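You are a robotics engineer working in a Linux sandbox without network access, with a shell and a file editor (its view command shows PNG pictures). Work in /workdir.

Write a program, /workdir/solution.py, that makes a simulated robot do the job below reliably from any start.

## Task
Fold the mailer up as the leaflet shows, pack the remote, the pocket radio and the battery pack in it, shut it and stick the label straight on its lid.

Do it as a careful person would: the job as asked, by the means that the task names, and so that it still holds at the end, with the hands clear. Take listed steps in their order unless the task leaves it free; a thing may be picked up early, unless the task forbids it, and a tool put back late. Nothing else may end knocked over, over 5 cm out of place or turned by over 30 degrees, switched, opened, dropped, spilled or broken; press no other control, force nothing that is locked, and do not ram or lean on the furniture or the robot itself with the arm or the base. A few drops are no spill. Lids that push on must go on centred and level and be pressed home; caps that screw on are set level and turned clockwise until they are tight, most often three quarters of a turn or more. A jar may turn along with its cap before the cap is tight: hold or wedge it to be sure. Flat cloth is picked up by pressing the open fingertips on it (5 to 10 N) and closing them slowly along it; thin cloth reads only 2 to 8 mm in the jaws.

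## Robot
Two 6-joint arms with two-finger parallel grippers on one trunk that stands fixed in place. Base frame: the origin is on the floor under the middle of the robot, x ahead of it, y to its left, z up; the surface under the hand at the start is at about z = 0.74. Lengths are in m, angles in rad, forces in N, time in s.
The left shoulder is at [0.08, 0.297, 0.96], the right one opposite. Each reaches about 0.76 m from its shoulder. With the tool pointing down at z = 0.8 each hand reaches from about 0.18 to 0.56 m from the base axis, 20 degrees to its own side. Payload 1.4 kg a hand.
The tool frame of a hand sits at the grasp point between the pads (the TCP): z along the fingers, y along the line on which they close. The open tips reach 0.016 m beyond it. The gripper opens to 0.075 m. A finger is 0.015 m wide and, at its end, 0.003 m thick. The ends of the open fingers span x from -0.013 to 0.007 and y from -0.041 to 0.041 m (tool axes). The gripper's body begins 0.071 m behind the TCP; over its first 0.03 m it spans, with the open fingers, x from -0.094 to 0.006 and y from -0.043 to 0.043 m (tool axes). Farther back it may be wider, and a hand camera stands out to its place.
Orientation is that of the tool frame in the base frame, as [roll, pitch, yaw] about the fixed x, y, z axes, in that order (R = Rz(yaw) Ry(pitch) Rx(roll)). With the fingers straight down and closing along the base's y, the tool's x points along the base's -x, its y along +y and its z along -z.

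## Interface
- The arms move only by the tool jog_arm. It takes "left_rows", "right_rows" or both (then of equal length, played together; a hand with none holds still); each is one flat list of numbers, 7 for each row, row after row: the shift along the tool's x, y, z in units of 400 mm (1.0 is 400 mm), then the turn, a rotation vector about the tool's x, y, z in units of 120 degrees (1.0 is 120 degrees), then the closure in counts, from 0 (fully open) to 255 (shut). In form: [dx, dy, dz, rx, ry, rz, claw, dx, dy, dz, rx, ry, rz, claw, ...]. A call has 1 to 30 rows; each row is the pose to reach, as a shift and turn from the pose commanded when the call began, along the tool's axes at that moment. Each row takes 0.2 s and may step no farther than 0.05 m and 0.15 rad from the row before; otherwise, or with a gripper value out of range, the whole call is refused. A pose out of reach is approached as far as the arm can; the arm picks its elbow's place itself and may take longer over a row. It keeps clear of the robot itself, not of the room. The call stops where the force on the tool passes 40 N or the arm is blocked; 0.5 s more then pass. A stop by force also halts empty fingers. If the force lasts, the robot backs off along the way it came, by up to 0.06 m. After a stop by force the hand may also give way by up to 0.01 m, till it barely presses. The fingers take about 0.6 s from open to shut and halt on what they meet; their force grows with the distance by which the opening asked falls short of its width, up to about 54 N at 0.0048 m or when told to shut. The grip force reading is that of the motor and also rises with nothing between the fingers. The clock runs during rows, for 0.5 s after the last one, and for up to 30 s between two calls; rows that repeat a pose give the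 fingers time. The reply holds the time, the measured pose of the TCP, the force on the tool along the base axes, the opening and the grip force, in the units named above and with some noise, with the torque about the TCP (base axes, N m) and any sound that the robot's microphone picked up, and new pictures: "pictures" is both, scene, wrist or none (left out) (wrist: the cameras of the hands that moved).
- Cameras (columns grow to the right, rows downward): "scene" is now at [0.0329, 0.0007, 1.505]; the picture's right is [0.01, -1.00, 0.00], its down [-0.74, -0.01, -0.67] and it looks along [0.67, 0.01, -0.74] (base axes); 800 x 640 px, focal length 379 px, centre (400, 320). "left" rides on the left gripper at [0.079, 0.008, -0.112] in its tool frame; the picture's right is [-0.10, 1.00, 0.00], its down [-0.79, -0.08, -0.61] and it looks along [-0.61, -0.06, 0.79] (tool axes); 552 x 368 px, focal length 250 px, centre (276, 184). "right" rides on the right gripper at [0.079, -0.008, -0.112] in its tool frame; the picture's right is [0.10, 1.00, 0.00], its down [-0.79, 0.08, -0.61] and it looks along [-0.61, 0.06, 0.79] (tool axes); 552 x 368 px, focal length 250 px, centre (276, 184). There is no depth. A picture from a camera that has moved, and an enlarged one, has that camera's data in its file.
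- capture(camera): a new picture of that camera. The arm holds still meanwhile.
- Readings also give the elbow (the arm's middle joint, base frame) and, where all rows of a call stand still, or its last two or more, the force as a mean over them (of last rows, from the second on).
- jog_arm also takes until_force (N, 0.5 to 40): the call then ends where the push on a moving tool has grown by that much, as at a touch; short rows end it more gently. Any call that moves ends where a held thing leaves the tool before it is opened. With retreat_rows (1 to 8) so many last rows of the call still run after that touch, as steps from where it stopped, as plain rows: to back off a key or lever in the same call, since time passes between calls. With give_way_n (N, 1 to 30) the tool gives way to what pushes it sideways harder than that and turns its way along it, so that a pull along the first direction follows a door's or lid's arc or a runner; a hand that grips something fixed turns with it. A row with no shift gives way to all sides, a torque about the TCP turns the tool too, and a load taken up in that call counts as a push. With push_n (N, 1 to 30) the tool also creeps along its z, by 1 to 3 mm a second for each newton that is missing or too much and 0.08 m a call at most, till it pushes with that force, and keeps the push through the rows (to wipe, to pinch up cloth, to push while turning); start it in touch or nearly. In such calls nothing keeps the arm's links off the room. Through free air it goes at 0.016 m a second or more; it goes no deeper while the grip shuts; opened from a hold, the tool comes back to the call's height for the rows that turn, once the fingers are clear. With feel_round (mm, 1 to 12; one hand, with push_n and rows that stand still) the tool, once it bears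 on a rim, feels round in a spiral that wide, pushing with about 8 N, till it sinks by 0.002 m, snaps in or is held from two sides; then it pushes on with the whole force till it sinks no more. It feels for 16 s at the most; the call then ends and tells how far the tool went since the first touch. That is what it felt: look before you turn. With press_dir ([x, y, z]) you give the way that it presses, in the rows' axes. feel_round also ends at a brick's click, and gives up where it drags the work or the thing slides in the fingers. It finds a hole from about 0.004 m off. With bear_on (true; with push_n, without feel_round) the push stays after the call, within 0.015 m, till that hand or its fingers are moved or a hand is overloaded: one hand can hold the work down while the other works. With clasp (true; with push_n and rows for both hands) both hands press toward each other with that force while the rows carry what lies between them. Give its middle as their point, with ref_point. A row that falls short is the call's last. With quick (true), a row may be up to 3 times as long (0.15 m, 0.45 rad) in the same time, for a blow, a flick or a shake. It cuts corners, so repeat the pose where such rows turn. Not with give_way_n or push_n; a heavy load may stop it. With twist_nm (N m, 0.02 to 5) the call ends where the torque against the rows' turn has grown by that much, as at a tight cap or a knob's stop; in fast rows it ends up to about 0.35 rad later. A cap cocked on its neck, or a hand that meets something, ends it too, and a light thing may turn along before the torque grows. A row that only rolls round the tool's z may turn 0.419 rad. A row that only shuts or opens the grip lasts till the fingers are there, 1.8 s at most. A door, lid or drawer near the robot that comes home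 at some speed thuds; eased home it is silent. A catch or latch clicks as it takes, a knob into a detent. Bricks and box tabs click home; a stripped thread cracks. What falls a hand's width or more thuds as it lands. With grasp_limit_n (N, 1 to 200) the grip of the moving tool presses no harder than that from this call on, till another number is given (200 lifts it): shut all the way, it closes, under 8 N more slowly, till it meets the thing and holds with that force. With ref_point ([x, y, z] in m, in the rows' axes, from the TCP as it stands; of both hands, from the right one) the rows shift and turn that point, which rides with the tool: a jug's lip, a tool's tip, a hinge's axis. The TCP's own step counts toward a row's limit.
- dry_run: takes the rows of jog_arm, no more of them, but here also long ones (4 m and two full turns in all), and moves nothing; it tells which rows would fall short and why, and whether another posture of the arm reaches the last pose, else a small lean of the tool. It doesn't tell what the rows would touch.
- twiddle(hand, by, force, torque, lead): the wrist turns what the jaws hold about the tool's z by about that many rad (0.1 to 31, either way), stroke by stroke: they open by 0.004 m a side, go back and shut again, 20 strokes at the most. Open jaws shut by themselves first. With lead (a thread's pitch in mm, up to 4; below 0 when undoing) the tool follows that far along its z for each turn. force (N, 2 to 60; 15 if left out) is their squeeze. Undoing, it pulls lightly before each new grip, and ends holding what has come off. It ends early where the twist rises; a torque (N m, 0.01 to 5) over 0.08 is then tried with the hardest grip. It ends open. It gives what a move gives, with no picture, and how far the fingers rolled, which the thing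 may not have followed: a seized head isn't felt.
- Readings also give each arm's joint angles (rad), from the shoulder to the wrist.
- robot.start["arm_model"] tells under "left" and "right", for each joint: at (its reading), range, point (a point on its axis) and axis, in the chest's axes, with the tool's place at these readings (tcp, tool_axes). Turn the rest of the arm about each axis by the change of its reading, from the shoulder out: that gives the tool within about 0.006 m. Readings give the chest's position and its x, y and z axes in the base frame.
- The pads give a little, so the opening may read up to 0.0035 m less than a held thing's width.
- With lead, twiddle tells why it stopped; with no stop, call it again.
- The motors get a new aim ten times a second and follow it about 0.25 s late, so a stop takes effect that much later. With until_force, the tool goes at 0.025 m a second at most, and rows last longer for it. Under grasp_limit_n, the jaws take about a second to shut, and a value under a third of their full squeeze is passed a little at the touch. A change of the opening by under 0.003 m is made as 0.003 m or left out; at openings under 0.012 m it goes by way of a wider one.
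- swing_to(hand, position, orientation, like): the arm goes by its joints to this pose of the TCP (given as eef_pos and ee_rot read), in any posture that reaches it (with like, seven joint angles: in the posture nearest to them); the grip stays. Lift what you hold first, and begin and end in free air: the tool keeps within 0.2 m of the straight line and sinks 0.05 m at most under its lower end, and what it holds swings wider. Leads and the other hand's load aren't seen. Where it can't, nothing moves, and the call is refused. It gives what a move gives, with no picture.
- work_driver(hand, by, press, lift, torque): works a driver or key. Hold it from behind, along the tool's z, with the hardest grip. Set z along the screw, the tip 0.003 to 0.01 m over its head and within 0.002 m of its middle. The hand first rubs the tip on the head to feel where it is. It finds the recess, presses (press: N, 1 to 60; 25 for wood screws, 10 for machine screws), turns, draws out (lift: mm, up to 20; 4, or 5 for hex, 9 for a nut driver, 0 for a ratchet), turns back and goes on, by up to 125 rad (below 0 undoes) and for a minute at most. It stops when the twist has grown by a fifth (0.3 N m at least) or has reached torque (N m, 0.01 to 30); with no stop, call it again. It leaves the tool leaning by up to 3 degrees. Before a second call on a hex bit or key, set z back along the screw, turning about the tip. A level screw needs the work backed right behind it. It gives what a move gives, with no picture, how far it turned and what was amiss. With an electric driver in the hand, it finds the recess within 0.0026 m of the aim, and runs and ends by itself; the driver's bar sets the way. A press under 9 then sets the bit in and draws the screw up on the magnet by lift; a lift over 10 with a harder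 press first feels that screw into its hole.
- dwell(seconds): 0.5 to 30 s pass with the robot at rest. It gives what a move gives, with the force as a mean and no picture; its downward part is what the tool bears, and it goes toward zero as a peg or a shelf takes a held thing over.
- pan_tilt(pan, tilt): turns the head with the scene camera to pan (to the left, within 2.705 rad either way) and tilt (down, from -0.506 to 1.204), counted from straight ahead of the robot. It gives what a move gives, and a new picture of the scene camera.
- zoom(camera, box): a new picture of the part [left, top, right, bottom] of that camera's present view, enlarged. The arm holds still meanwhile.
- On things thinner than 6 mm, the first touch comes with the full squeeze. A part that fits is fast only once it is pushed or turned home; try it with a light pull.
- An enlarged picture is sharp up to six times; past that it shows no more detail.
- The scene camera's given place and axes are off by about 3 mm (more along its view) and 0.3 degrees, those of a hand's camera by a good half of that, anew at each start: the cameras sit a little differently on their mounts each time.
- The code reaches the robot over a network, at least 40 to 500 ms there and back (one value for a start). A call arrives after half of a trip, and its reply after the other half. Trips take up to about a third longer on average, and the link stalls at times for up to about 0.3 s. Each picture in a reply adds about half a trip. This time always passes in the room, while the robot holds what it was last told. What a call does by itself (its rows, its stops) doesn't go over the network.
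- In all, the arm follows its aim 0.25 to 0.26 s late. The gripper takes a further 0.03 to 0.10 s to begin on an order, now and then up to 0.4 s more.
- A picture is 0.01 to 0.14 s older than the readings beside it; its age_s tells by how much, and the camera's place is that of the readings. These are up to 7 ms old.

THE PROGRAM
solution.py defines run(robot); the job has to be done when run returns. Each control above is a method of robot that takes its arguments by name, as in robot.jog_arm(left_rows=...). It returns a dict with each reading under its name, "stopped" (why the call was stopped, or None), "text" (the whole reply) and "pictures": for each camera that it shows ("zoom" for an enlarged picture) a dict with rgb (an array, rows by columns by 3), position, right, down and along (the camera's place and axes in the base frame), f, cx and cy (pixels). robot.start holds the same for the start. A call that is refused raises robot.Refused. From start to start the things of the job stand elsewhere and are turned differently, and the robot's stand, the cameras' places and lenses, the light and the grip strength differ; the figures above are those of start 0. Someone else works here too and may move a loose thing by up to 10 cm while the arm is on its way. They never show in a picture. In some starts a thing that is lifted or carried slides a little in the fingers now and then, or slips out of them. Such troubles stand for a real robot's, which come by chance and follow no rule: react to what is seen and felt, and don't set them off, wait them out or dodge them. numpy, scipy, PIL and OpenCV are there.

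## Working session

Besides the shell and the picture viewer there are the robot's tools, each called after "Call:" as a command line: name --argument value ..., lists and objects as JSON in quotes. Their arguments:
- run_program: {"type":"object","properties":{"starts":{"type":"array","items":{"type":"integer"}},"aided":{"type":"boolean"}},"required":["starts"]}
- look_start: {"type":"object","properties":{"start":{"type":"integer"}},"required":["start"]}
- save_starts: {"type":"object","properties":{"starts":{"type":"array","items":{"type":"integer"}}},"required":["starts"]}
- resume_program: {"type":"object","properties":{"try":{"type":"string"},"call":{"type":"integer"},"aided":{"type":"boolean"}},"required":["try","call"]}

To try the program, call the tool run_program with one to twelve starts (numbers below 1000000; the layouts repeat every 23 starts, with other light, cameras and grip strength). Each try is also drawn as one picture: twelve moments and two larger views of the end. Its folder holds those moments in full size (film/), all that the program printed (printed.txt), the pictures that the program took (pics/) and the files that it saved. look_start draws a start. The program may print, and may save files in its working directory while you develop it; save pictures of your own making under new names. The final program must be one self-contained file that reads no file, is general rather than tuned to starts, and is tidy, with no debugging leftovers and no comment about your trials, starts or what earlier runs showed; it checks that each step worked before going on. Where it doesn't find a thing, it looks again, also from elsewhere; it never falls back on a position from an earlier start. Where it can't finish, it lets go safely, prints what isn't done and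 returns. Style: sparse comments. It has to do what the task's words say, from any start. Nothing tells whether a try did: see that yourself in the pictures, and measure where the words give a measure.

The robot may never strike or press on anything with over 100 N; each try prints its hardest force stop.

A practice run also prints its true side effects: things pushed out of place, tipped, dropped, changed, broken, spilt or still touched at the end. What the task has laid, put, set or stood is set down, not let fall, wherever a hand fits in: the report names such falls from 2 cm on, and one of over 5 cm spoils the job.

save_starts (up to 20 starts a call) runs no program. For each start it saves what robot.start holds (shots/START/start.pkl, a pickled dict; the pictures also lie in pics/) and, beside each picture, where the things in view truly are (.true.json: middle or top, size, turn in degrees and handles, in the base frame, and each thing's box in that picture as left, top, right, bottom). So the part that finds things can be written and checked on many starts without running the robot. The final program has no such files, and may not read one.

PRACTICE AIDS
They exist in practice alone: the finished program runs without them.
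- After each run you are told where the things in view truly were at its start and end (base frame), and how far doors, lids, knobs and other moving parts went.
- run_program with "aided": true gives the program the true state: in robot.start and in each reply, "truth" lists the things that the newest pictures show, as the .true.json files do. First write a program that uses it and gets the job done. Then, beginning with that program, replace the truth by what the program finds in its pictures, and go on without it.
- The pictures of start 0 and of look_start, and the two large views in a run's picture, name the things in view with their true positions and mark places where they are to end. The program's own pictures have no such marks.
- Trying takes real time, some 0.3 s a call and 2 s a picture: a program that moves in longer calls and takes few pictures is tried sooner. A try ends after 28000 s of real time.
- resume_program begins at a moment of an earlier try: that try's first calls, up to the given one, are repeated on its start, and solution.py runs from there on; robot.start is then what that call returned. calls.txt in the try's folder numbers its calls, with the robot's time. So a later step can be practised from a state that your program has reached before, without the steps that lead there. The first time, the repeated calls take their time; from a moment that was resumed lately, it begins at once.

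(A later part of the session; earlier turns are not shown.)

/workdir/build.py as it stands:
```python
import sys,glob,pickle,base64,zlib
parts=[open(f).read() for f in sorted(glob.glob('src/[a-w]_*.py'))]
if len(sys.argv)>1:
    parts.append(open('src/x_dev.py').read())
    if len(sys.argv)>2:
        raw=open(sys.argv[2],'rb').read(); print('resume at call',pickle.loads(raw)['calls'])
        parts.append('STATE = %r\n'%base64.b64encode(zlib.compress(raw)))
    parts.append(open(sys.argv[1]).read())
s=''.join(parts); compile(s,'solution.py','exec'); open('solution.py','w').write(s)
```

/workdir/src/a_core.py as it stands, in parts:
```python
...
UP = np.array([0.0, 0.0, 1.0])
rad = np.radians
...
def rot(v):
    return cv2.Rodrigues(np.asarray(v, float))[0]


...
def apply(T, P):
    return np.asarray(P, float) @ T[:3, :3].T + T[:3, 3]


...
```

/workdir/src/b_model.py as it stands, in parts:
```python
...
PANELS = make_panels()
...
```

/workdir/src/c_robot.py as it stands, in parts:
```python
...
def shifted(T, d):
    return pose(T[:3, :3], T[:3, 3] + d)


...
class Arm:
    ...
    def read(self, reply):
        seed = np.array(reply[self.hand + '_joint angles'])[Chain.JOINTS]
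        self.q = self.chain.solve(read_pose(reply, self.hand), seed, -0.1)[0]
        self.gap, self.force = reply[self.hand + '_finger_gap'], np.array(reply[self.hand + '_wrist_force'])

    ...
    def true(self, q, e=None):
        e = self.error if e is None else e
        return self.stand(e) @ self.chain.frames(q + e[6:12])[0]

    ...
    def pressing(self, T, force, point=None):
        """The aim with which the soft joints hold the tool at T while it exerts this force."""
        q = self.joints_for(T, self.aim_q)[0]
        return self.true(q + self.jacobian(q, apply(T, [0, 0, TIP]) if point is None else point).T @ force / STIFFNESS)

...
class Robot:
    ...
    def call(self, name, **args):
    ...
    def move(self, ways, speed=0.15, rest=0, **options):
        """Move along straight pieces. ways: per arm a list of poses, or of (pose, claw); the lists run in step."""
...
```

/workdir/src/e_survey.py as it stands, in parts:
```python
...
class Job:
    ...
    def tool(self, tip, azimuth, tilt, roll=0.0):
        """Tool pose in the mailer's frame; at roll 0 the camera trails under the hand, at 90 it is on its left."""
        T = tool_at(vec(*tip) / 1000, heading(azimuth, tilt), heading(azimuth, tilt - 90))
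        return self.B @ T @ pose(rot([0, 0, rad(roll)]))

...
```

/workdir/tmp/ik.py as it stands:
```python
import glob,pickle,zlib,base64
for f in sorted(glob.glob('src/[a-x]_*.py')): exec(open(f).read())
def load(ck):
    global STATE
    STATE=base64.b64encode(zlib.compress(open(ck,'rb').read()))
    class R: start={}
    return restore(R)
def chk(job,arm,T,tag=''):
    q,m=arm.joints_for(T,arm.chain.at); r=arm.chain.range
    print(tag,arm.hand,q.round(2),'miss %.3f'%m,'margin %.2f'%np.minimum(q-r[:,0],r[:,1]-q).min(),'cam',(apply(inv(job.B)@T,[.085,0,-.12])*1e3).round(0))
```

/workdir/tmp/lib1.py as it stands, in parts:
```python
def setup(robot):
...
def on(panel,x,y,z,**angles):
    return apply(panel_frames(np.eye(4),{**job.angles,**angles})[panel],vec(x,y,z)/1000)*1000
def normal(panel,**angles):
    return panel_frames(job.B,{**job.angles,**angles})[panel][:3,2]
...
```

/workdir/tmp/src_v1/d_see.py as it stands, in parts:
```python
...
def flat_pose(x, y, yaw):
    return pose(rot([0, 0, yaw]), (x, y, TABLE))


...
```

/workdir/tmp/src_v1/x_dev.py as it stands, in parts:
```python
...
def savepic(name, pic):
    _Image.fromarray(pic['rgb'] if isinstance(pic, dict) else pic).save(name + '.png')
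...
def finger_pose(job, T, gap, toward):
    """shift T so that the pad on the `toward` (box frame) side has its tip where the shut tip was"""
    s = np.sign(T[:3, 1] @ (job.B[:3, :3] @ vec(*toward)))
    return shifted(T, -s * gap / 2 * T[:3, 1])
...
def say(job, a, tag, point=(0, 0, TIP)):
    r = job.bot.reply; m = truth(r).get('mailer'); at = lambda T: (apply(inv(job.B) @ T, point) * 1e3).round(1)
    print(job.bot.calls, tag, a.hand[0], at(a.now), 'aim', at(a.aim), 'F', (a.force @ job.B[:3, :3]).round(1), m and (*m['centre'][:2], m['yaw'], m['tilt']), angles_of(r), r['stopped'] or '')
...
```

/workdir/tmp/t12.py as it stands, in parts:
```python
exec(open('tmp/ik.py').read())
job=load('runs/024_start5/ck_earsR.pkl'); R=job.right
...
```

View /workdir/runs/026_start5/sheet.png

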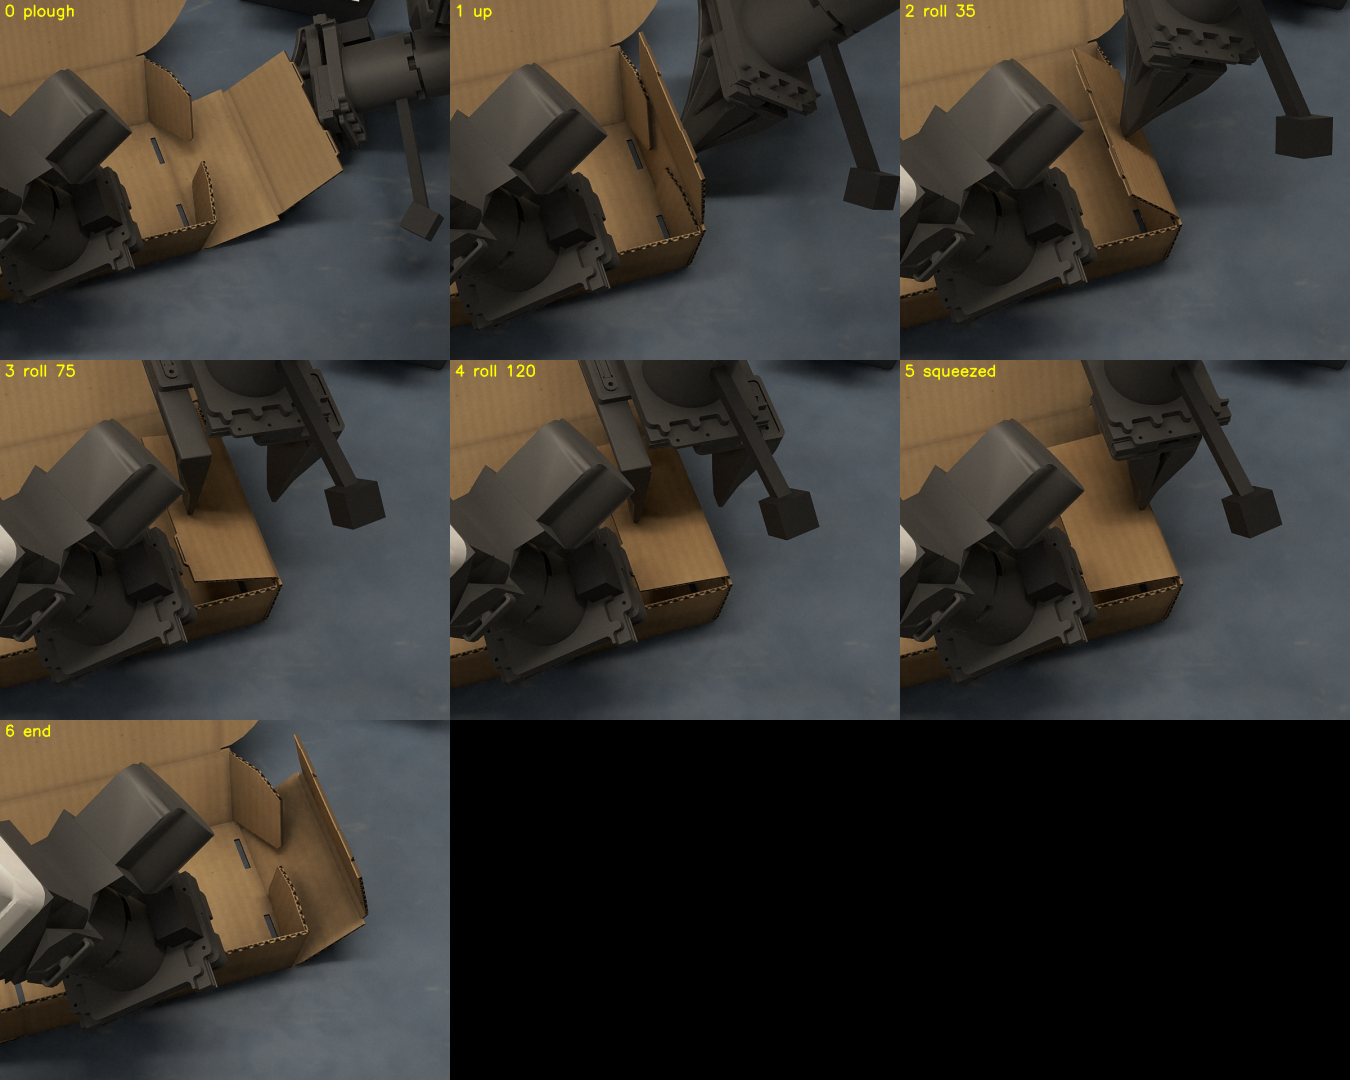

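```bash
cd /workdir
python3 - <<'EOF'
import pickle
for run in ('022','023','021','019'):
    log=pickle.load(open(f'runs/{run}_start5/log.pkl','rb'))
    out=[]
    for e in log:
        T={t['name'].replace('mailer ',''):t.get('now') for t in e['truth'] or []}
        out.append(f"{e['clock']:.1f}:{T.get('back wall')}/{T.get('front wall')}")
    print(run,' '.join(out))
EOF
```

```text
022 126.7:-0.0/17.3 128.5:None/6.7 129.8:-1.0/6.7 131.0:-1.0/13.6 134.6:-0.9/13.6 136.6:6.5/13.6 137.9:11.8/13.6 139.2:23.2/13.6 140.4:38.2/13.6 141.7:53.6/13.6 143.0:67.5/13.6 144.1:77.4/13.6 145.1:88.4/13.6 148.4:36.3/13.6 150.1:36.3/13.6 153.2:None/None 154.8:None/None 157.5:None/None 160.5:84.0/None 162.0:109.7/None 163.2:135.2/13.7 164.3:138.7/13.7 165.4:141.4/13.7 166.8:145.0/12.0 171.2:83.7/None 172.4:83.6/None 176.4:83.6/13.5 181.2:None/13.5
023 153.2:None/None 154.8:None/None 157.0:None/None 160.7:127.6/None 163.1:138.2/None 166.0:68.7/None 167.2:68.7/None 174.7:68.7/13.8 178.0:68.7/13.8 179.7:68.6/13.8 180.6:68.6/13.9 181.4:68.6/14.0 182.5:68.6/28.4 183.9:68.2/52.3 185.2:68.2/76.2 186.3:68.0/84.3 187.3:68.0/96.6 189.5:68.0/48.0 191.0:68.0/48.0 196.2:68.0/48.0 197.7:68.0/48.0 199.6:68.0/48.0 200.4:68.0/48.0 201.3:68.0/48.0 202.9:67.3/82.4 204.0:66.6/91.1 205.0:66.6/104.4 206.2:66.6/121.6 207.2:66.6/134.0 209.3:66.6/69.4 211.0:66.6/69.4 216.9:63.2/69.3 221.2:63.2/69.3 222.8:63.2/69.3 224.8:63.2/69.2 226.2:63.2/69.2 227.3:63.2/69.2 228.3:63.2/69.2 229.4:63.2/69.2 230.4:63.2/69.2 232.9:63.2/69.2 234.5:63.2/69.2 237.3:63.2/69.2 241.8:63.2/69.2 245.6:63.2/69.2 247.5:63.2/69.2 248.7:63.2/69.2 249.8:63.2/69.2 250.9:63.2/69.2 251.9:63.2/69.2 253.0:63.2/69.2 255.5:63.2/69.2 256.9:63.2/69.2 262.4:63.2/69.2 265.9:None/69.2
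021 92.0:-0.0/3.6 92.9:-0.0/3.6 93.7:-0.0/3.6 95.4:-0.0/3.6 97.0:-0.0/3.6 102.7:-0.1/3.9 104.7:-0.1/10.1 106.6:-0.0/15.7 108.4:-0.0/20.7 109.4:-0.0/22.4 111.0:-0.0/27.1 112.4:-0.0/32.4 113.5:-0.0/38.1 114.5:-0.0/43.7 117.0:0.0/17.3 118.3:-0.0/17.3 120.5:-0.0/17.3 124.1:-0.0/17.3 126.0:None/7.1 128.0:-1.0/7.5 129.2:-0.7/13.5 132.7:-0.7/13.5 135.2:3.7/13.6 136.5:1.0/13.7 138.1:9.3/13.9 139.6:0.6/13.9
019 68.1:-0.0/0.0 69.1:-0.0/0.0 70.0:-0.0/0.0 71.6:-0.0/0.0 73.5:-0.0/0.1 79.1:-0.1/0.3 80.7:-0.1/8.5 82.1:-0.0/15.0 83.2:-0.0/22.2 84.3:-0.2/3.6 85.5:-0.3/3.6 87.1:-0.2/3.6 88.4:-0.0/3.6 90.4:-0.0/3.6
```

```bash
cd /workdir && cat > tmp/e25b.py <<'EOF'
def run(robot):
    setup(robot)
    def f(a,tilt=15,x=35):
        T=job.tool(on('front',x,-64-55,-1,front=a),90,tilt,-90)
        return finger_pose(job,T,0.075,(0,-1,0))
    H=L.held=job.tool((-70,20,5),0,45,0)
    bot.move({L:[shifted(H,0.007*UP),L.pressing(H,W(0,-1,-17))]},speed=0.1); say(job,L,'hold')
    for top,force,wait in ((105,3,25),(132,3,0.5),(132,3,5),(132,3,25),(140,10,0.5),(145,16,0.5),(145,16,20)):
        bot.move({R:[R.pressing(f(k),force*min(1,(k-60)/60)*normal('front',front=k)) for k in np.linspace(75,top,6)]},speed=0.12); say(job,R,f'front {top} {force}')
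        bot.call('dwell',seconds=wait); say(job,R,f'after {wait}')
        bot.move({R:[f(a) for a in np.linspace(top-10,62,6)]}); say(job,R,'back')
    bot.call('dwell',seconds=20); say(job,R,f'later')
EOF
cat tmp/lib1.py tmp/e25b.py > tmp/e25.py && python3 build.py tmp/e25.py runs/023_start5/ck_walls.pkl && time python3 tmp/fake.py | cut -c1-200 | grep -v "None {}"
```

```text
resume at call 104
sim time 131.6
real	0m0.964s
user	0m1.006s
sys	0m0.087s
```

Call:
resume_program --try "runs/023_start5" --call 104 --aided true

```text
start 5: the program ran to its end; ended at 343 s after 23 calls; force stops 0; side effects: parcel is still touched; parcel front is still touched; picture: runs/027_start5/film.png
truly, at the start (base frame, m): mailer middle [0.365, -0.052, 0.741], turned -82.0 degrees; remote middle [0.586, 0.256, 0.748], turned 99.0 degrees; mailer inside top [0.369, -0.051, 0.743], turned -82.0 degrees; pocket radio middle [0.322, 0.414, 0.749], turned 83.0 degrees; battery pack middle [0.488, 0.218, 0.748], turned -44.0 degrees; label middle [0.594, -0.294, 0.815], turned -107.0 degrees; mailer front wall middle [0.27, -0.065, 0.741], turned to 0.0 degrees (shut 90.0, open 0.0); mailer right front ear middle [0.289, -0.192, 0.741], turned to -0.0 degrees (shut 90.0, open 0.0); mailer right outer wall middle [0.384, -0.186, 0.741], turned to 0.0 degrees (shut 90.0, open 0.0); mailer back wall middle [0.461, -0.038, 0.741], turned to -0.0 degrees (shut 90.0, open 0.0); mailer right wall top middle [0.389, -0.222, 0.741], turned to 0.0 degrees (shut 90.0, open 0.0); mailer left front ear middle [0.253, 0.062, 0.741], turned to -0.0 degrees (shut 90.0, open 0.0); mailer left outer wall middle [0.346, 0.083, 0.741], turned to 0.0 degrees (shut 90.0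, open 0.0); mailer right back ear middle [0.477, -0.166, 0.741], turned to 0.0 degrees (shut 90.0, open 0.0); mailer right inner wall middle [0.394, -0.257, 0.741], turned to 0.0 degrees (shut 90.0, open 0.0); mailer left wall top middle [0.341, 0.119, 0.741], turned to 0.0 degrees (shut 90.0, open 0.0)
truly, at the end (base frame, m): mailer middle [0.365, -0.057, 0.741], turned -76.0 degrees; remote middle [0.586, 0.256, 0.748], turned 99.0 degrees; mailer inside top [0.369, -0.056, 0.743], turned -76.0 degrees; pocket radio middle [0.322, 0.414, 0.749], turned 83.0 degrees; battery pack middle [0.488, 0.218, 0.748], turned -44.0 degrees; label middle [0.594, -0.294, 0.815], turned -107.0 degrees; mailer front wall middle [0.286, -0.076, 0.768], turned to 56.4 degrees (shut 90.0, open 0.0); mailer left outer wall middle [0.333, 0.075, 0.742], turned to 0.1 degrees (shut 90.0, open 0.0); mailer left back ear middle [0.409, 0.087, 0.77], turned to -0.7 degrees (shut 90.0, open 0.0); mailer back wall middle [0.44, -0.038, 0.771], turned to 66.3 degrees (shut 90.0, open 0.0); mailer left wall top middle [0.324, 0.11, 0.742], turned to 0.9 degrees (shut 90.0, open 0.0); mailer right front ear middle [0.317, -0.201, 0.767], turned to -0.0 degrees (shut 90.0, open 0.0); mailer left front ear middle [0.256, 0.049, 0.767], turned to -0.1 degrees (shut 90.0, open 0.0); mailer left inner wall middle [0.316, 0.145, 0.743], turned to 0.9 degrees (shut 90.0, open 0.0); mailer left lid wing middle [0.443, 0.081, 0.862], turned to 17.6 degrees (shut 90.0, open 0.0); mailer right outer wall middle [0.397, -0.189, 0.742], turned to 0.0 degrees (shut 90.0, open 0.0)
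truly, parts that move: mailer front wall turns from 90 (shut) to 0 (open) degrees: 0 at the start, 0 to 130.6 on the way, 56.4 at the end; mailer right front ear turns from 90 (shut) to 0 (open) degrees: -0 at the start, -0 to -0 on the way, -0 at the end; mailer right outer wall turns from 90 (shut) to 0 (open) degrees: 0 at the start, 0 to 0.1 on the way, 0 at the end; mailer back wall turns from 90 (shut) to 0 (open) degrees: -0 at the start, -0 to 66.6 on the way, 66.3 at the end; mailer right wall top turns from 90 (shut) to 0 (open) degrees: 0 at the start, 0 to 0 on the way, 0 at the end; mailer left front ear turns from 90 (shut) to 0 (open) degrees: -0 at the start, -0.1 to -0 on the way, -0.1 at the end; mailer left outer wall turns from 90 (shut) to 0 (open) degrees: 0 at the start, 0 to 0.1 on the way, 0.1 at the end; mailer right back ear turns from 90 (shut) to 0 (open) degrees: 0 at the start, -0.8 to 0 on the way, -0.7 at the end
1 54.6] aim [33.1 14.5 54.1] F [ 1.2 -5.3  3.2] (0.363, -0.055, -77.0, 0) {'front': 130.4, 'bearL': -0.8, 'topL': 1.0, 'back': 66.6, 'innerL': 1.0, 'lid': 0.8} 
116 after 25 r [34.8  9.8 54.5] aim [33.1 14.5 54.1] F [ 0.7 -2.2  2.5] (0.364, -0.056, -77.0, 0) {'front': 130.6, 'bearL': -0.8, 'topL': 1.0, 'back': 66.6, 'innerL': 1.0, 'lid': 0.8} 
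117 back r [ 36.1 -57.6  55.9] aim [ 35.  -55.8  58.6] F [-1.  2. -1.] (0.364, -0.056, -77.0, 0) {'front': 74.9, 'bearL': -0.8, 'topL': 1.0, 'back': 66.6, 'innerL': 1.0, 'wingL': 17.7} 
118 front 140 10 r [26.6 29.4 53. ] aim [30.1 28.8 44.3] F [ 6.2 -8.2  4.3] (0.365, -0.056, -76.0, 0) {'back': 66.4, 'bearL': -0.8, 'topL': 1.0, 'front': 76.1, 'lid': 0.8, 'innerL': 1.0, 'bearR': -0.8} 
119 after 0.5 r [28.4 29.8 53.2] aim [30.1 28.8 44.3] F [ 2.7 -5.2  5.8] (0.365, -0.056, -76.0, 0) {'back': 66.4, 'bearL': -0.8, 'topL': 1.0, 'front': 76.1, 'lid': 0.8, 'innerL': 1.0, 'bearR': -0.8} 
120 back r [ 35.2 -52.4  59.6] aim [ 35.  -55.8  58.6] F [-1.1  3.1 -0.8] (0.365, -0.056, -76.0, 0) {'front': 57.3, 'bearL': -0.8, 'topL': 1.0, 'back': 66.4, 'innerL': 1.0, 'wingL': 17.7} 
121 front 145 16 r [20.3 43.5 55. ] aim [28.5 32.6 32.4] F [  6.1 -10.5  11.8] (0.365, -0.057, -76.0, 0) {'back': 66.4, 'bearL': -0.8, 'topL': 1.0, 'lid': 0.7, 'innerL': 1.0, 'front': 60.2, 'bearR': -0.8} 
122 after 0.5 r [18.6 42.9 54.9] aim [28.5 32.6 32.4] F [ 3.9 -6.4 10.4] (0.365, -0.057, -76.0, 0) {'back': 66.4, 'bearL': -0.8, 'topL': 1.0, 'lid': 0.7, 'innerL': 1.0, 'front': 60.2, 'bearR': -0.8} 
123 back r [ 35.9 -52.6  59.4] aim [ 35.  -55.8  58.6] F [-0.7  3.4  0.3] (0.365, -0.057, -76.0, 0) {'front': 57.0, 'bearL': -0.8, 'topL': 1.0, 'back': 66.4, 'innerL': 1.0, 'wingL': 17.7} 
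124 front 145 16 r [19.6 41.4 53.9] aim [28.5 32.6 32.4] F [ 3.6 -3.5 11.5] (0.365, -0.057, -76.0, 0) {'back': 66.4, 'bearL': -0.8, 'topL': 1.0, 'lid': 0.7, 'innerL': 1.0, 'front': 60.2, 'bearR': -0.8} 
125 after 20 r [22.6 45.5 54.2] aim [28.5 32.6 32.4] F [ 5.2 -2.9  9.5] (0.365, -0.057, -76.0, 0) {'back': 66.4, 'bearL': -0.7, 'lid': 0.7, 'topL': 0.9, 'bearR': -0.7, 'front': 60.3, 'innerL': 1.0} 
126 back r [ 35.9 -53.1  59.3] aim [ 35.  -55.8  58.6] F [-2.2  2.8 -0.3] (0.365, -0.057, -76.0, 0) {'front': 56.5, 'bearL': -0.7, 'back': 66.4, 'topL': 0.9, 'innerL': 1.0, 'wingL': 17.6} 
127 later r [ 36.  -53.4  59.1] aim [ 35.  -55.8  58.6] F [-0.4  2.3 -0.4] (0.365, -0.057, -76.0, 0) {'front': 56.4, 'bearL': -0.7, 'back': 66.3, 'topL': 0.9, 'innerL': 0.9, 'wingL': 17.6}
```

```bash
cd /workdir && cat runs/027_start5/printed.txt | cut -c1-210
```

```text
105 hold l [-78.8  13.7   4.3] aim [-131.   -20.6  -52.3] F [-7.7 -4.4 26. ] (0.362, -0.054, -77.0, 0) {'front': 69.4, 'bearL': -0.8, 'topL': 1.1, 'back': 66.6, 'innerL': 1.1, 'wingL': 17.8} 
106 front 105 3 r [ 33.5 -15.1  65.1] aim [32.8 -5.3 69.2] F [-0.4 -4.8  1.9] (0.362, -0.054, -77.0, 0) {'front': 104.0, 'bearL': -0.8, 'topL': 1.1, 'back': 66.6, 'innerL': 1.1, 'wingL': 17.8} 
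107 after 25 r [ 34.4 -14.3  65.1] aim [32.8 -5.3 69.2] F [ 1.3 -2.7  0.1] (0.363, -0.055, -77.0, 0) {'front': 104.0, 'bearL': -0.8, 'topL': 1.0, 'back': 66.6, 'innerL': 1.1, 'wingL': 17.7} 
108 back r [ 35.4 -57.5  58.4] aim [ 35.  -55.8  58.6] F [-0.2  1.3 -0.8] (0.363, -0.055, -77.0, 0) {'front': 69.4, 'bearL': -0.8, 'topL': 1.0, 'back': 66.6, 'innerL': 1.1, 'wingL': 17.7} 
109 front 132 3 r [34.9  7.3 55.6] aim [33.1 14.5 54.1] F [ 0.9 -3.   3.8] (0.363, -0.055, -77.0, 0) {'front': 128.5, 'bearL': -0.8, 'topL': 1.0, 'back': 66.6, 'innerL': 1.1, 'lid': 0.8} 
110 after 0.5 r [35.1  8.3 55. ] aim [33.1 14.5 54.1] F [ 0.  -3.4  3.6] (0.363, -0.055, -77.0, 0) {'front': 129.5, 'bearL': -0.8, 'topL': 1.0, 'back': 66.6, 'innerL': 1.1, 'lid': 0.8} 
111 back r [ 35.8 -55.8  57.2] aim [ 35.  -55.8  58.6] F [-4.   5.5 -1.3] (0.363, -0.055, -77.0, 0) {'front': 71.9, 'bearL': -0.8, 'topL': 1.0, 'back': 66.6, 'innerL': 1.1, 'wingL': 17.7} 
112 front 132 3 r [34.9  7.2 54.2] aim [33.1 14.5 54.1] F [ 0.5 -3.5  3.4] (0.363, -0.055, -77.0, 0) {'front': 129.2, 'bearL': -0.8, 'topL': 1.0, 'back': 66.6, 'innerL': 1.1, 'lid': 0.8} 
113 after 5 r [35.1  7.4 54.3] aim [33.1 14.5 54.1] F [ 1.5 -2.4  2.1] (0.363, -0.055, -77.0, 0) {'front': 129.2, 'bearL': -0.8, 'topL': 1.0, 'back': 66.6, 'innerL': 1.1, 'lid': 0.8} 
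114 back r [ 35.6 -57.2  57.1] aim [ 35.  -55.8  58.6] F [-0.5  2.9  0.4] (0.363, -0.055, -77.0, 0) {'front': 74.4, 'bearL': -0.8, 'topL': 1.0, 'back': 66.6, 'innerL': 1.0, 'wingL': 17.7} 
115 front 132 3 r [34.1  9.1 54.6] aim [33.1 14.5 54.1] F [ 1.2 -5.3  3.2] (0.363, -0.055, -77.0, 0) {'front': 130.4, 'bearL': -0.8, 'topL': 1.0, 'back': 66.6, 'innerL': 1.0, 'lid': 0.8} 
116 after 25 r [34.8  9.8 54.5] aim [33.1 14.5 54.1] F [ 0.7 -2.2  2.5] (0.364, -0.056, -77.0, 0) {'front': 130.6, 'bearL': -0.8, 'topL': 1.0, 'back': 66.6, 'innerL': 1.0, 'lid': 0.8} 
117 back r [ 36.1 -57.6  55.9] aim [ 35.  -55.8  58.6] F [-1.  2. -1.] (0.364, -0.056, -77.0, 0) {'front': 74.9, 'bearL': -0.8, 'topL': 1.0, 'back': 66.6, 'innerL': 1.0, 'wingL': 17.7} 
118 front 140 10 r [26.6 29.4 53. ] aim [30.1 28.8 44.3] F [ 6.2 -8.2  4.3] (0.365, -0.056, -76.0, 0) {'back': 66.4, 'bearL': -0.8, 'topL': 1.0, 'front': 76.1, 'lid': 0.8, 'innerL': 1.0, 'bearR': -0.8} 
119 after 0.5 r [28.4 29.8 53.2] aim [30.1 28.8 44.3] F [ 2.7 -5.2  5.8] (0.365, -0.056, -76.0, 0) {'back': 66.4, 'bearL': -0.8, 'topL': 1.0, 'front': 76.1, 'lid': 0.8, 'innerL': 1.0, 'bearR': -0.8} 
120 back r [ 35.2 -52.4  59.6] aim [ 35.  -55.8  58.6] F [-1.1  3.1 -0.8] (0.365, -0.056, -76.0, 0) {'front': 57.3, 'bearL': -0.8, 'topL': 1.0, 'back': 66.4, 'innerL': 1.0, 'wingL': 17.7} 
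121 front 145 16 r [20.3 43.5 55. ] aim [28.5 32.6 32.4] F [  6.1 -10.5  11.8] (0.365, -0.057, -76.0, 0) {'back': 66.4, 'bearL': -0.8, 'topL': 1.0, 'lid': 0.7, 'innerL': 1.0, 'front': 60.2, 'bearR': -0.8} 
122 after 0.5 r [18.6 42.9 54.9] aim [28.5 32.6 32.4] F [ 3.9 -6.4 10.4] (0.365, -0.057, -76.0, 0) {'back': 66.4, 'bearL': -0.8, 'topL': 1.0, 'lid': 0.7, 'innerL': 1.0, 'front': 60.2, 'bearR': -0.8} 
123 back r [ 35.9 -52.6  59.4] aim [ 35.  -55.8  58.6] F [-0.7  3.4  0.3] (0.365, -0.057, -76.0, 0) {'front': 57.0, 'bearL': -0.8, 'topL': 1.0, 'back': 66.4, 'innerL': 1.0, 'wingL': 17.7} 
124 front 145 16 r [19.6 41.4 53.9] aim [28.5 32.6 32.4] F [ 3.6 -3.5 11.5] (0.365, -0.057, -76.0, 0) {'back': 66.4, 'bearL': -0.8, 'topL': 1.0, 'lid': 0.7, 'innerL': 1.0, 'front': 60.2, 'bearR': -0.8} 
125 after 20 r [22.6 45.5 54.2] aim [28.5 32.6 32.4] F [ 5.2 -2.9  9.5] (0.365, -0.057, -76.0, 0) {'back': 66.4, 'bearL': -0.7, 'lid': 0.7, 'topL': 0.9, 'bearR': -0.7, 'front': 60.3, 'innerL': 1.0} 
126 back r [ 35.9 -53.1  59.3] aim [ 35.  -55.8  58.6] F [-2.2  2.8 -0.3] (0.365, -0.057, -76.0, 0) {'front': 56.5, 'bearL': -0.7, 'back': 66.4, 'topL': 0.9, 'innerL': 1.0, 'wingL': 17.6} 
127 later r [ 36.  -53.4  59.1] aim [ 35.  -55.8  58.6] F [-0.4  2.3 -0.4] (0.365, -0.057, -76.0, 0) {'front': 56.4, 'bearL': -0.7, 'back': 66.3, 'topL': 0.9, 'innerL': 0.9, 'wingL': 17.6} 
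```

```bash
cd /workdir
cat > tmp/t13.py <<'EOF'
exec(open('tmp/ik.py').read())
import json
ims=[]
for s in range(12):
    th={}
    for f in glob.glob(f'shots/{s}/**/*.true.json',recursive=True):
        for t in json.load(open(f))['things']: th[t['name']]=t
    if s==0: print([ (k,v) for k,v in th.items() if 'mailer ' not in k])
    im=np.full((330,480,3),255,np.uint8)
    px=lambda P: np.round(np.c_[240-P[:,1]*400,360-P[:,0]*400]).astype(np.int32)
    def rect(c,size,yaw,col):
        P=np.array([[a*size[0]/2,b*size[1]/2] for a,b in((-1,-1),(1,-1),(1,1),(-1,1))])@rot([0,0,rad(yaw)])[:2,:2].T+c[:2]; cv2.fillPoly(im,[px(P)],col)
    m=th['mailer']; 
    for B,col in ((flat_pose(*m['centre'][:2],rad(m['yaw'])),(200,160,110)),(flat_pose(.385,0,-np.pi/2),None)):
        for p in PANELS.values():
            P=px(apply(B,np.c_[p[3],np.zeros(len(p[3]))]))
            cv2.fillPoly(im,[P],col) if col else cv2.polylines(im,[P],True,(0,0,255))
    for n,col in (('remote',(40,40,40)),('pocket radio',(220,0,0)),('battery pack',(0,160,0))):
        if n in th: rect(np.array(th[n]['centre']),th[n]['size'],th[n]['yaw'],col)
    l=th['label']; d=rot([0,0,rad(l['yaw']+90)])[:,0]
    rect(np.array(l['centre'])+0.027*d,(0.12,0.118),l['yaw'],(90,90,90)); rect(np.array(l['centre']),l['size'],l['yaw'],(230,230,0))
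    cv2.putText(im,f'{s}',(5,20),0,0.7,(0,0,0),2); cv2.rectangle(im,(0,0),(479,329),(0,0,0))
    for y in (.3,-.3): cv2.circle(im,tuple(px(np.array([[.06,y]]))[0]),180,(0,200,200))
    ims.append(im); print(s,np.array(l['centre'][:2])+0.027*d[:2],l['yaw'])
savepic('tmp/v',np.vstack([np.hstack(ims[i:i+3]) for i in range(0,12,3)]))
EOF
python3 tmp/t13.py
```

```text
[('mailer', {'name': 'mailer', 'centre': [0.492, 0.056, 0.741], 'size': [0.206, 0.128, 0.003], 'yaw': 19.0, 'tilt': 0, 'foot_top_z': [0.74, 0.743], 'box': [108, 135, 233, 225]}), ('remote', {'name': 'remote', 'centre': [0.486, 0.502, 0.748], 'size': [0.135, 0.04, 0.016], 'yaw': -87.0, 'tilt': 0, 'foot_top_z': [0.74, 0.755], 'box': [381, 159, 465, 189]}), ('pocket radio', {'name': 'pocket radio', 'centre': [0.659, 0.389, 0.749], 'size': [0.092, 0.054, 0.018], 'yaw': 9.0, 'tilt': 0, 'foot_top_z': [0.74, 0.758], 'box': [333, 228, 353, 262]}), ('battery pack', {'name': 'battery pack', 'centre': [0.619, 0.3, 0.748], 'size': [0.048, 0.046, 0.016], 'yaw': -148.0, 'tilt': 0, 'foot_top_z': [0.74, 0.756], 'box': [292, 221, 323, 248]}), ('label', {'name': 'label', 'centre': [0.426, -0.313, 0.815], 'size': [0.076, 0.114, 0.0], 'yaw': -71.0, 'tilt': 0, 'foot_top_z': [0.814, 0.816]}), ('label feeder', {'name': 'label feeder', 'centre': [0.451, -0.304, 0.777], 'size': [0.12, 0.118, 0.075], 'yaw': -71.0, 'tilt': 0, 'foot_top_z': [0.74, 0.815], 'box': [0, 180, 30, 228]})]
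0 [ 0.4515 -0.3042] -71.0
1 [ 0.372  -0.2191] -88.0
2 [ 0.507  -0.4071] -112.0
3 [ 0.4797 -0.3633] -108.0
4 [ 0.561  -0.2131] -112.0
5 [ 0.6198 -0.3019] -107.0
6 [ 0.4857 -0.435 ] -114.0
7 [ 0.5126 -0.4023] -80.0
8 [ 0.4826 -0.3382] -127.0
9 [ 0.4348 -0.4689] -107.0
10 [ 0.3833 -0.4434] -52.0
11 [ 0.5647 -0.3187] -72.0
```

View /workdir/tmp/v.png

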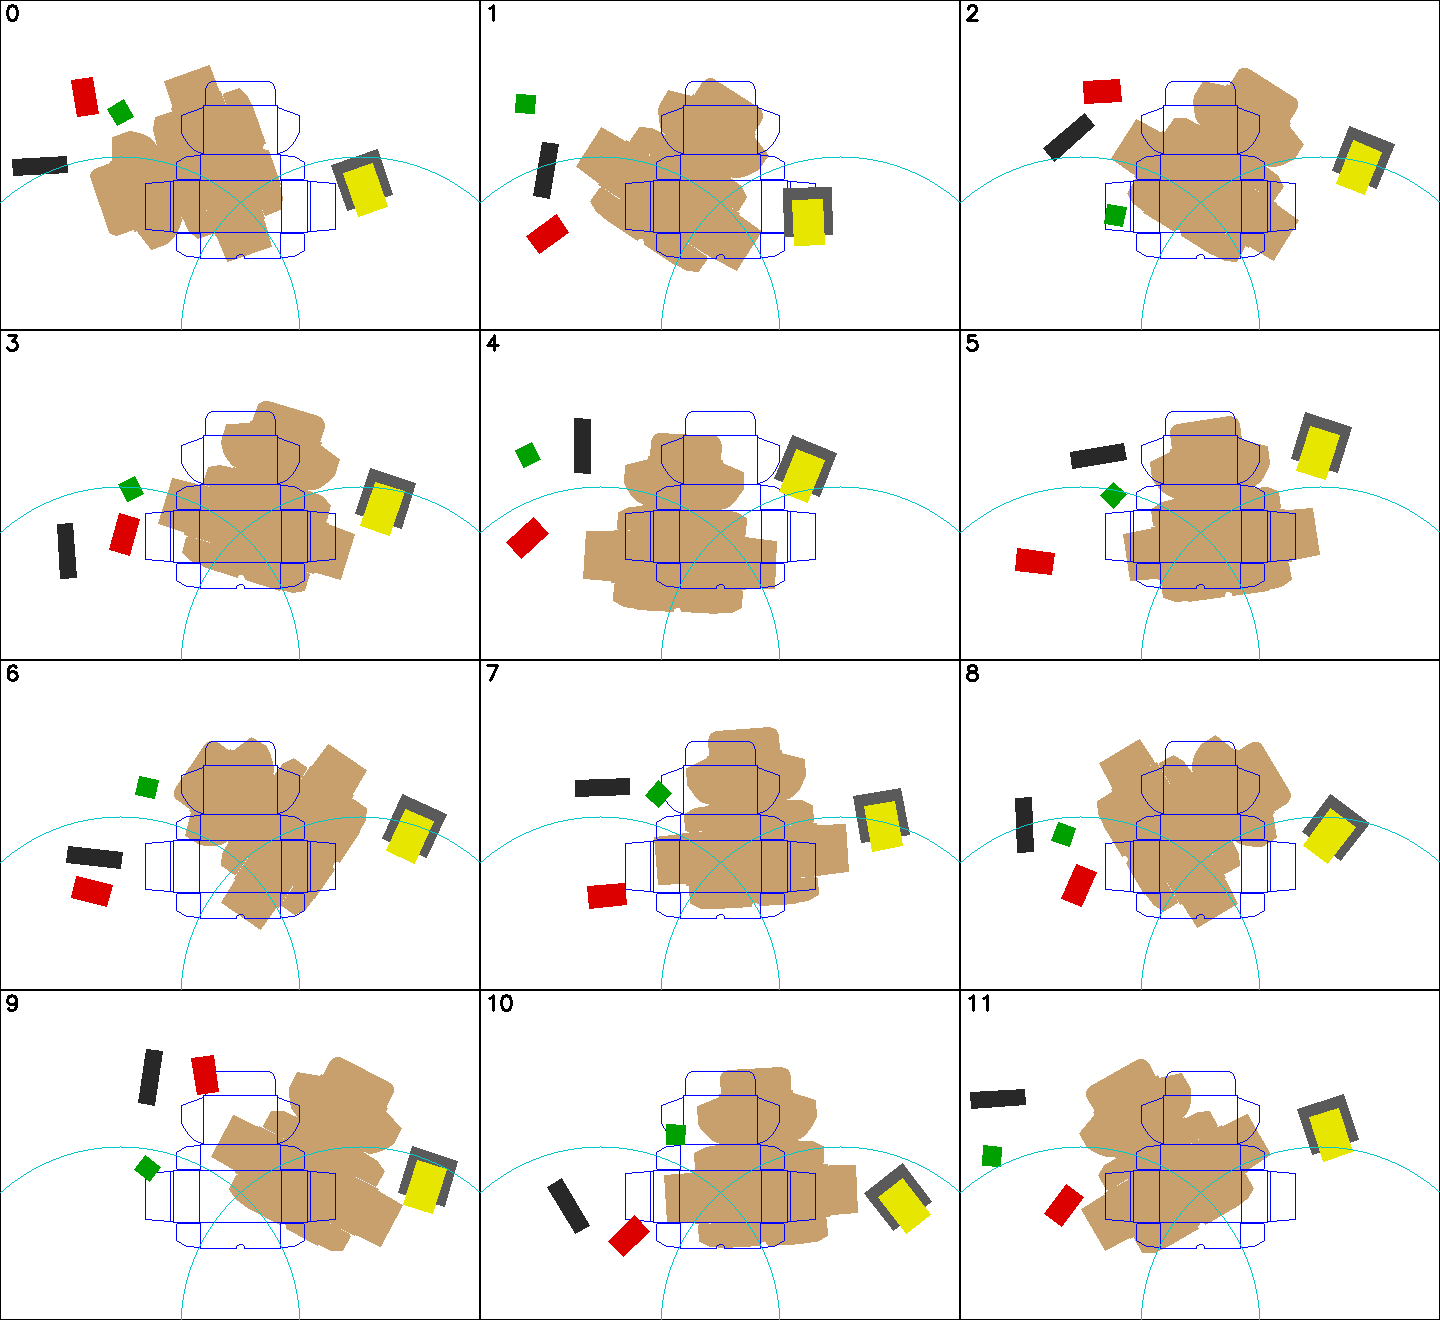

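```bash
cd /workdir && grep -h "press\b\|slid\|^up" runs/00[89]_start5/printed.txt runs/01[01]_start5/printed.txt | cut -c1-170 | head -24; grep -l "def slide" tmp/e*.py
```

```text
press r [-0.9 17.9  2.6] aim [ 0.  19.9 -7. ] F [-6.6 -5.6  7. ] ([0.365, -0.052, 0.741], -82.0, 0) {}
slid r [-38.5  50.    3.9] aim [-43.1  58.9  -7. ] F [-6.5 -5.8  4.1] ([0.382, -0.025, 0.741], -84.0, 0) {'front wall': 0.1}
up r [-20.7  34.8  37.6] aim [-20.1  36.6  40. ] F [ 0.3 -0.1 -2.4] ([0.383, -0.025, 0.742], -84.0, 0) {'front wall': 0.1}
tmp/e10.py
tmp/e11.py
tmp/e9.py
```

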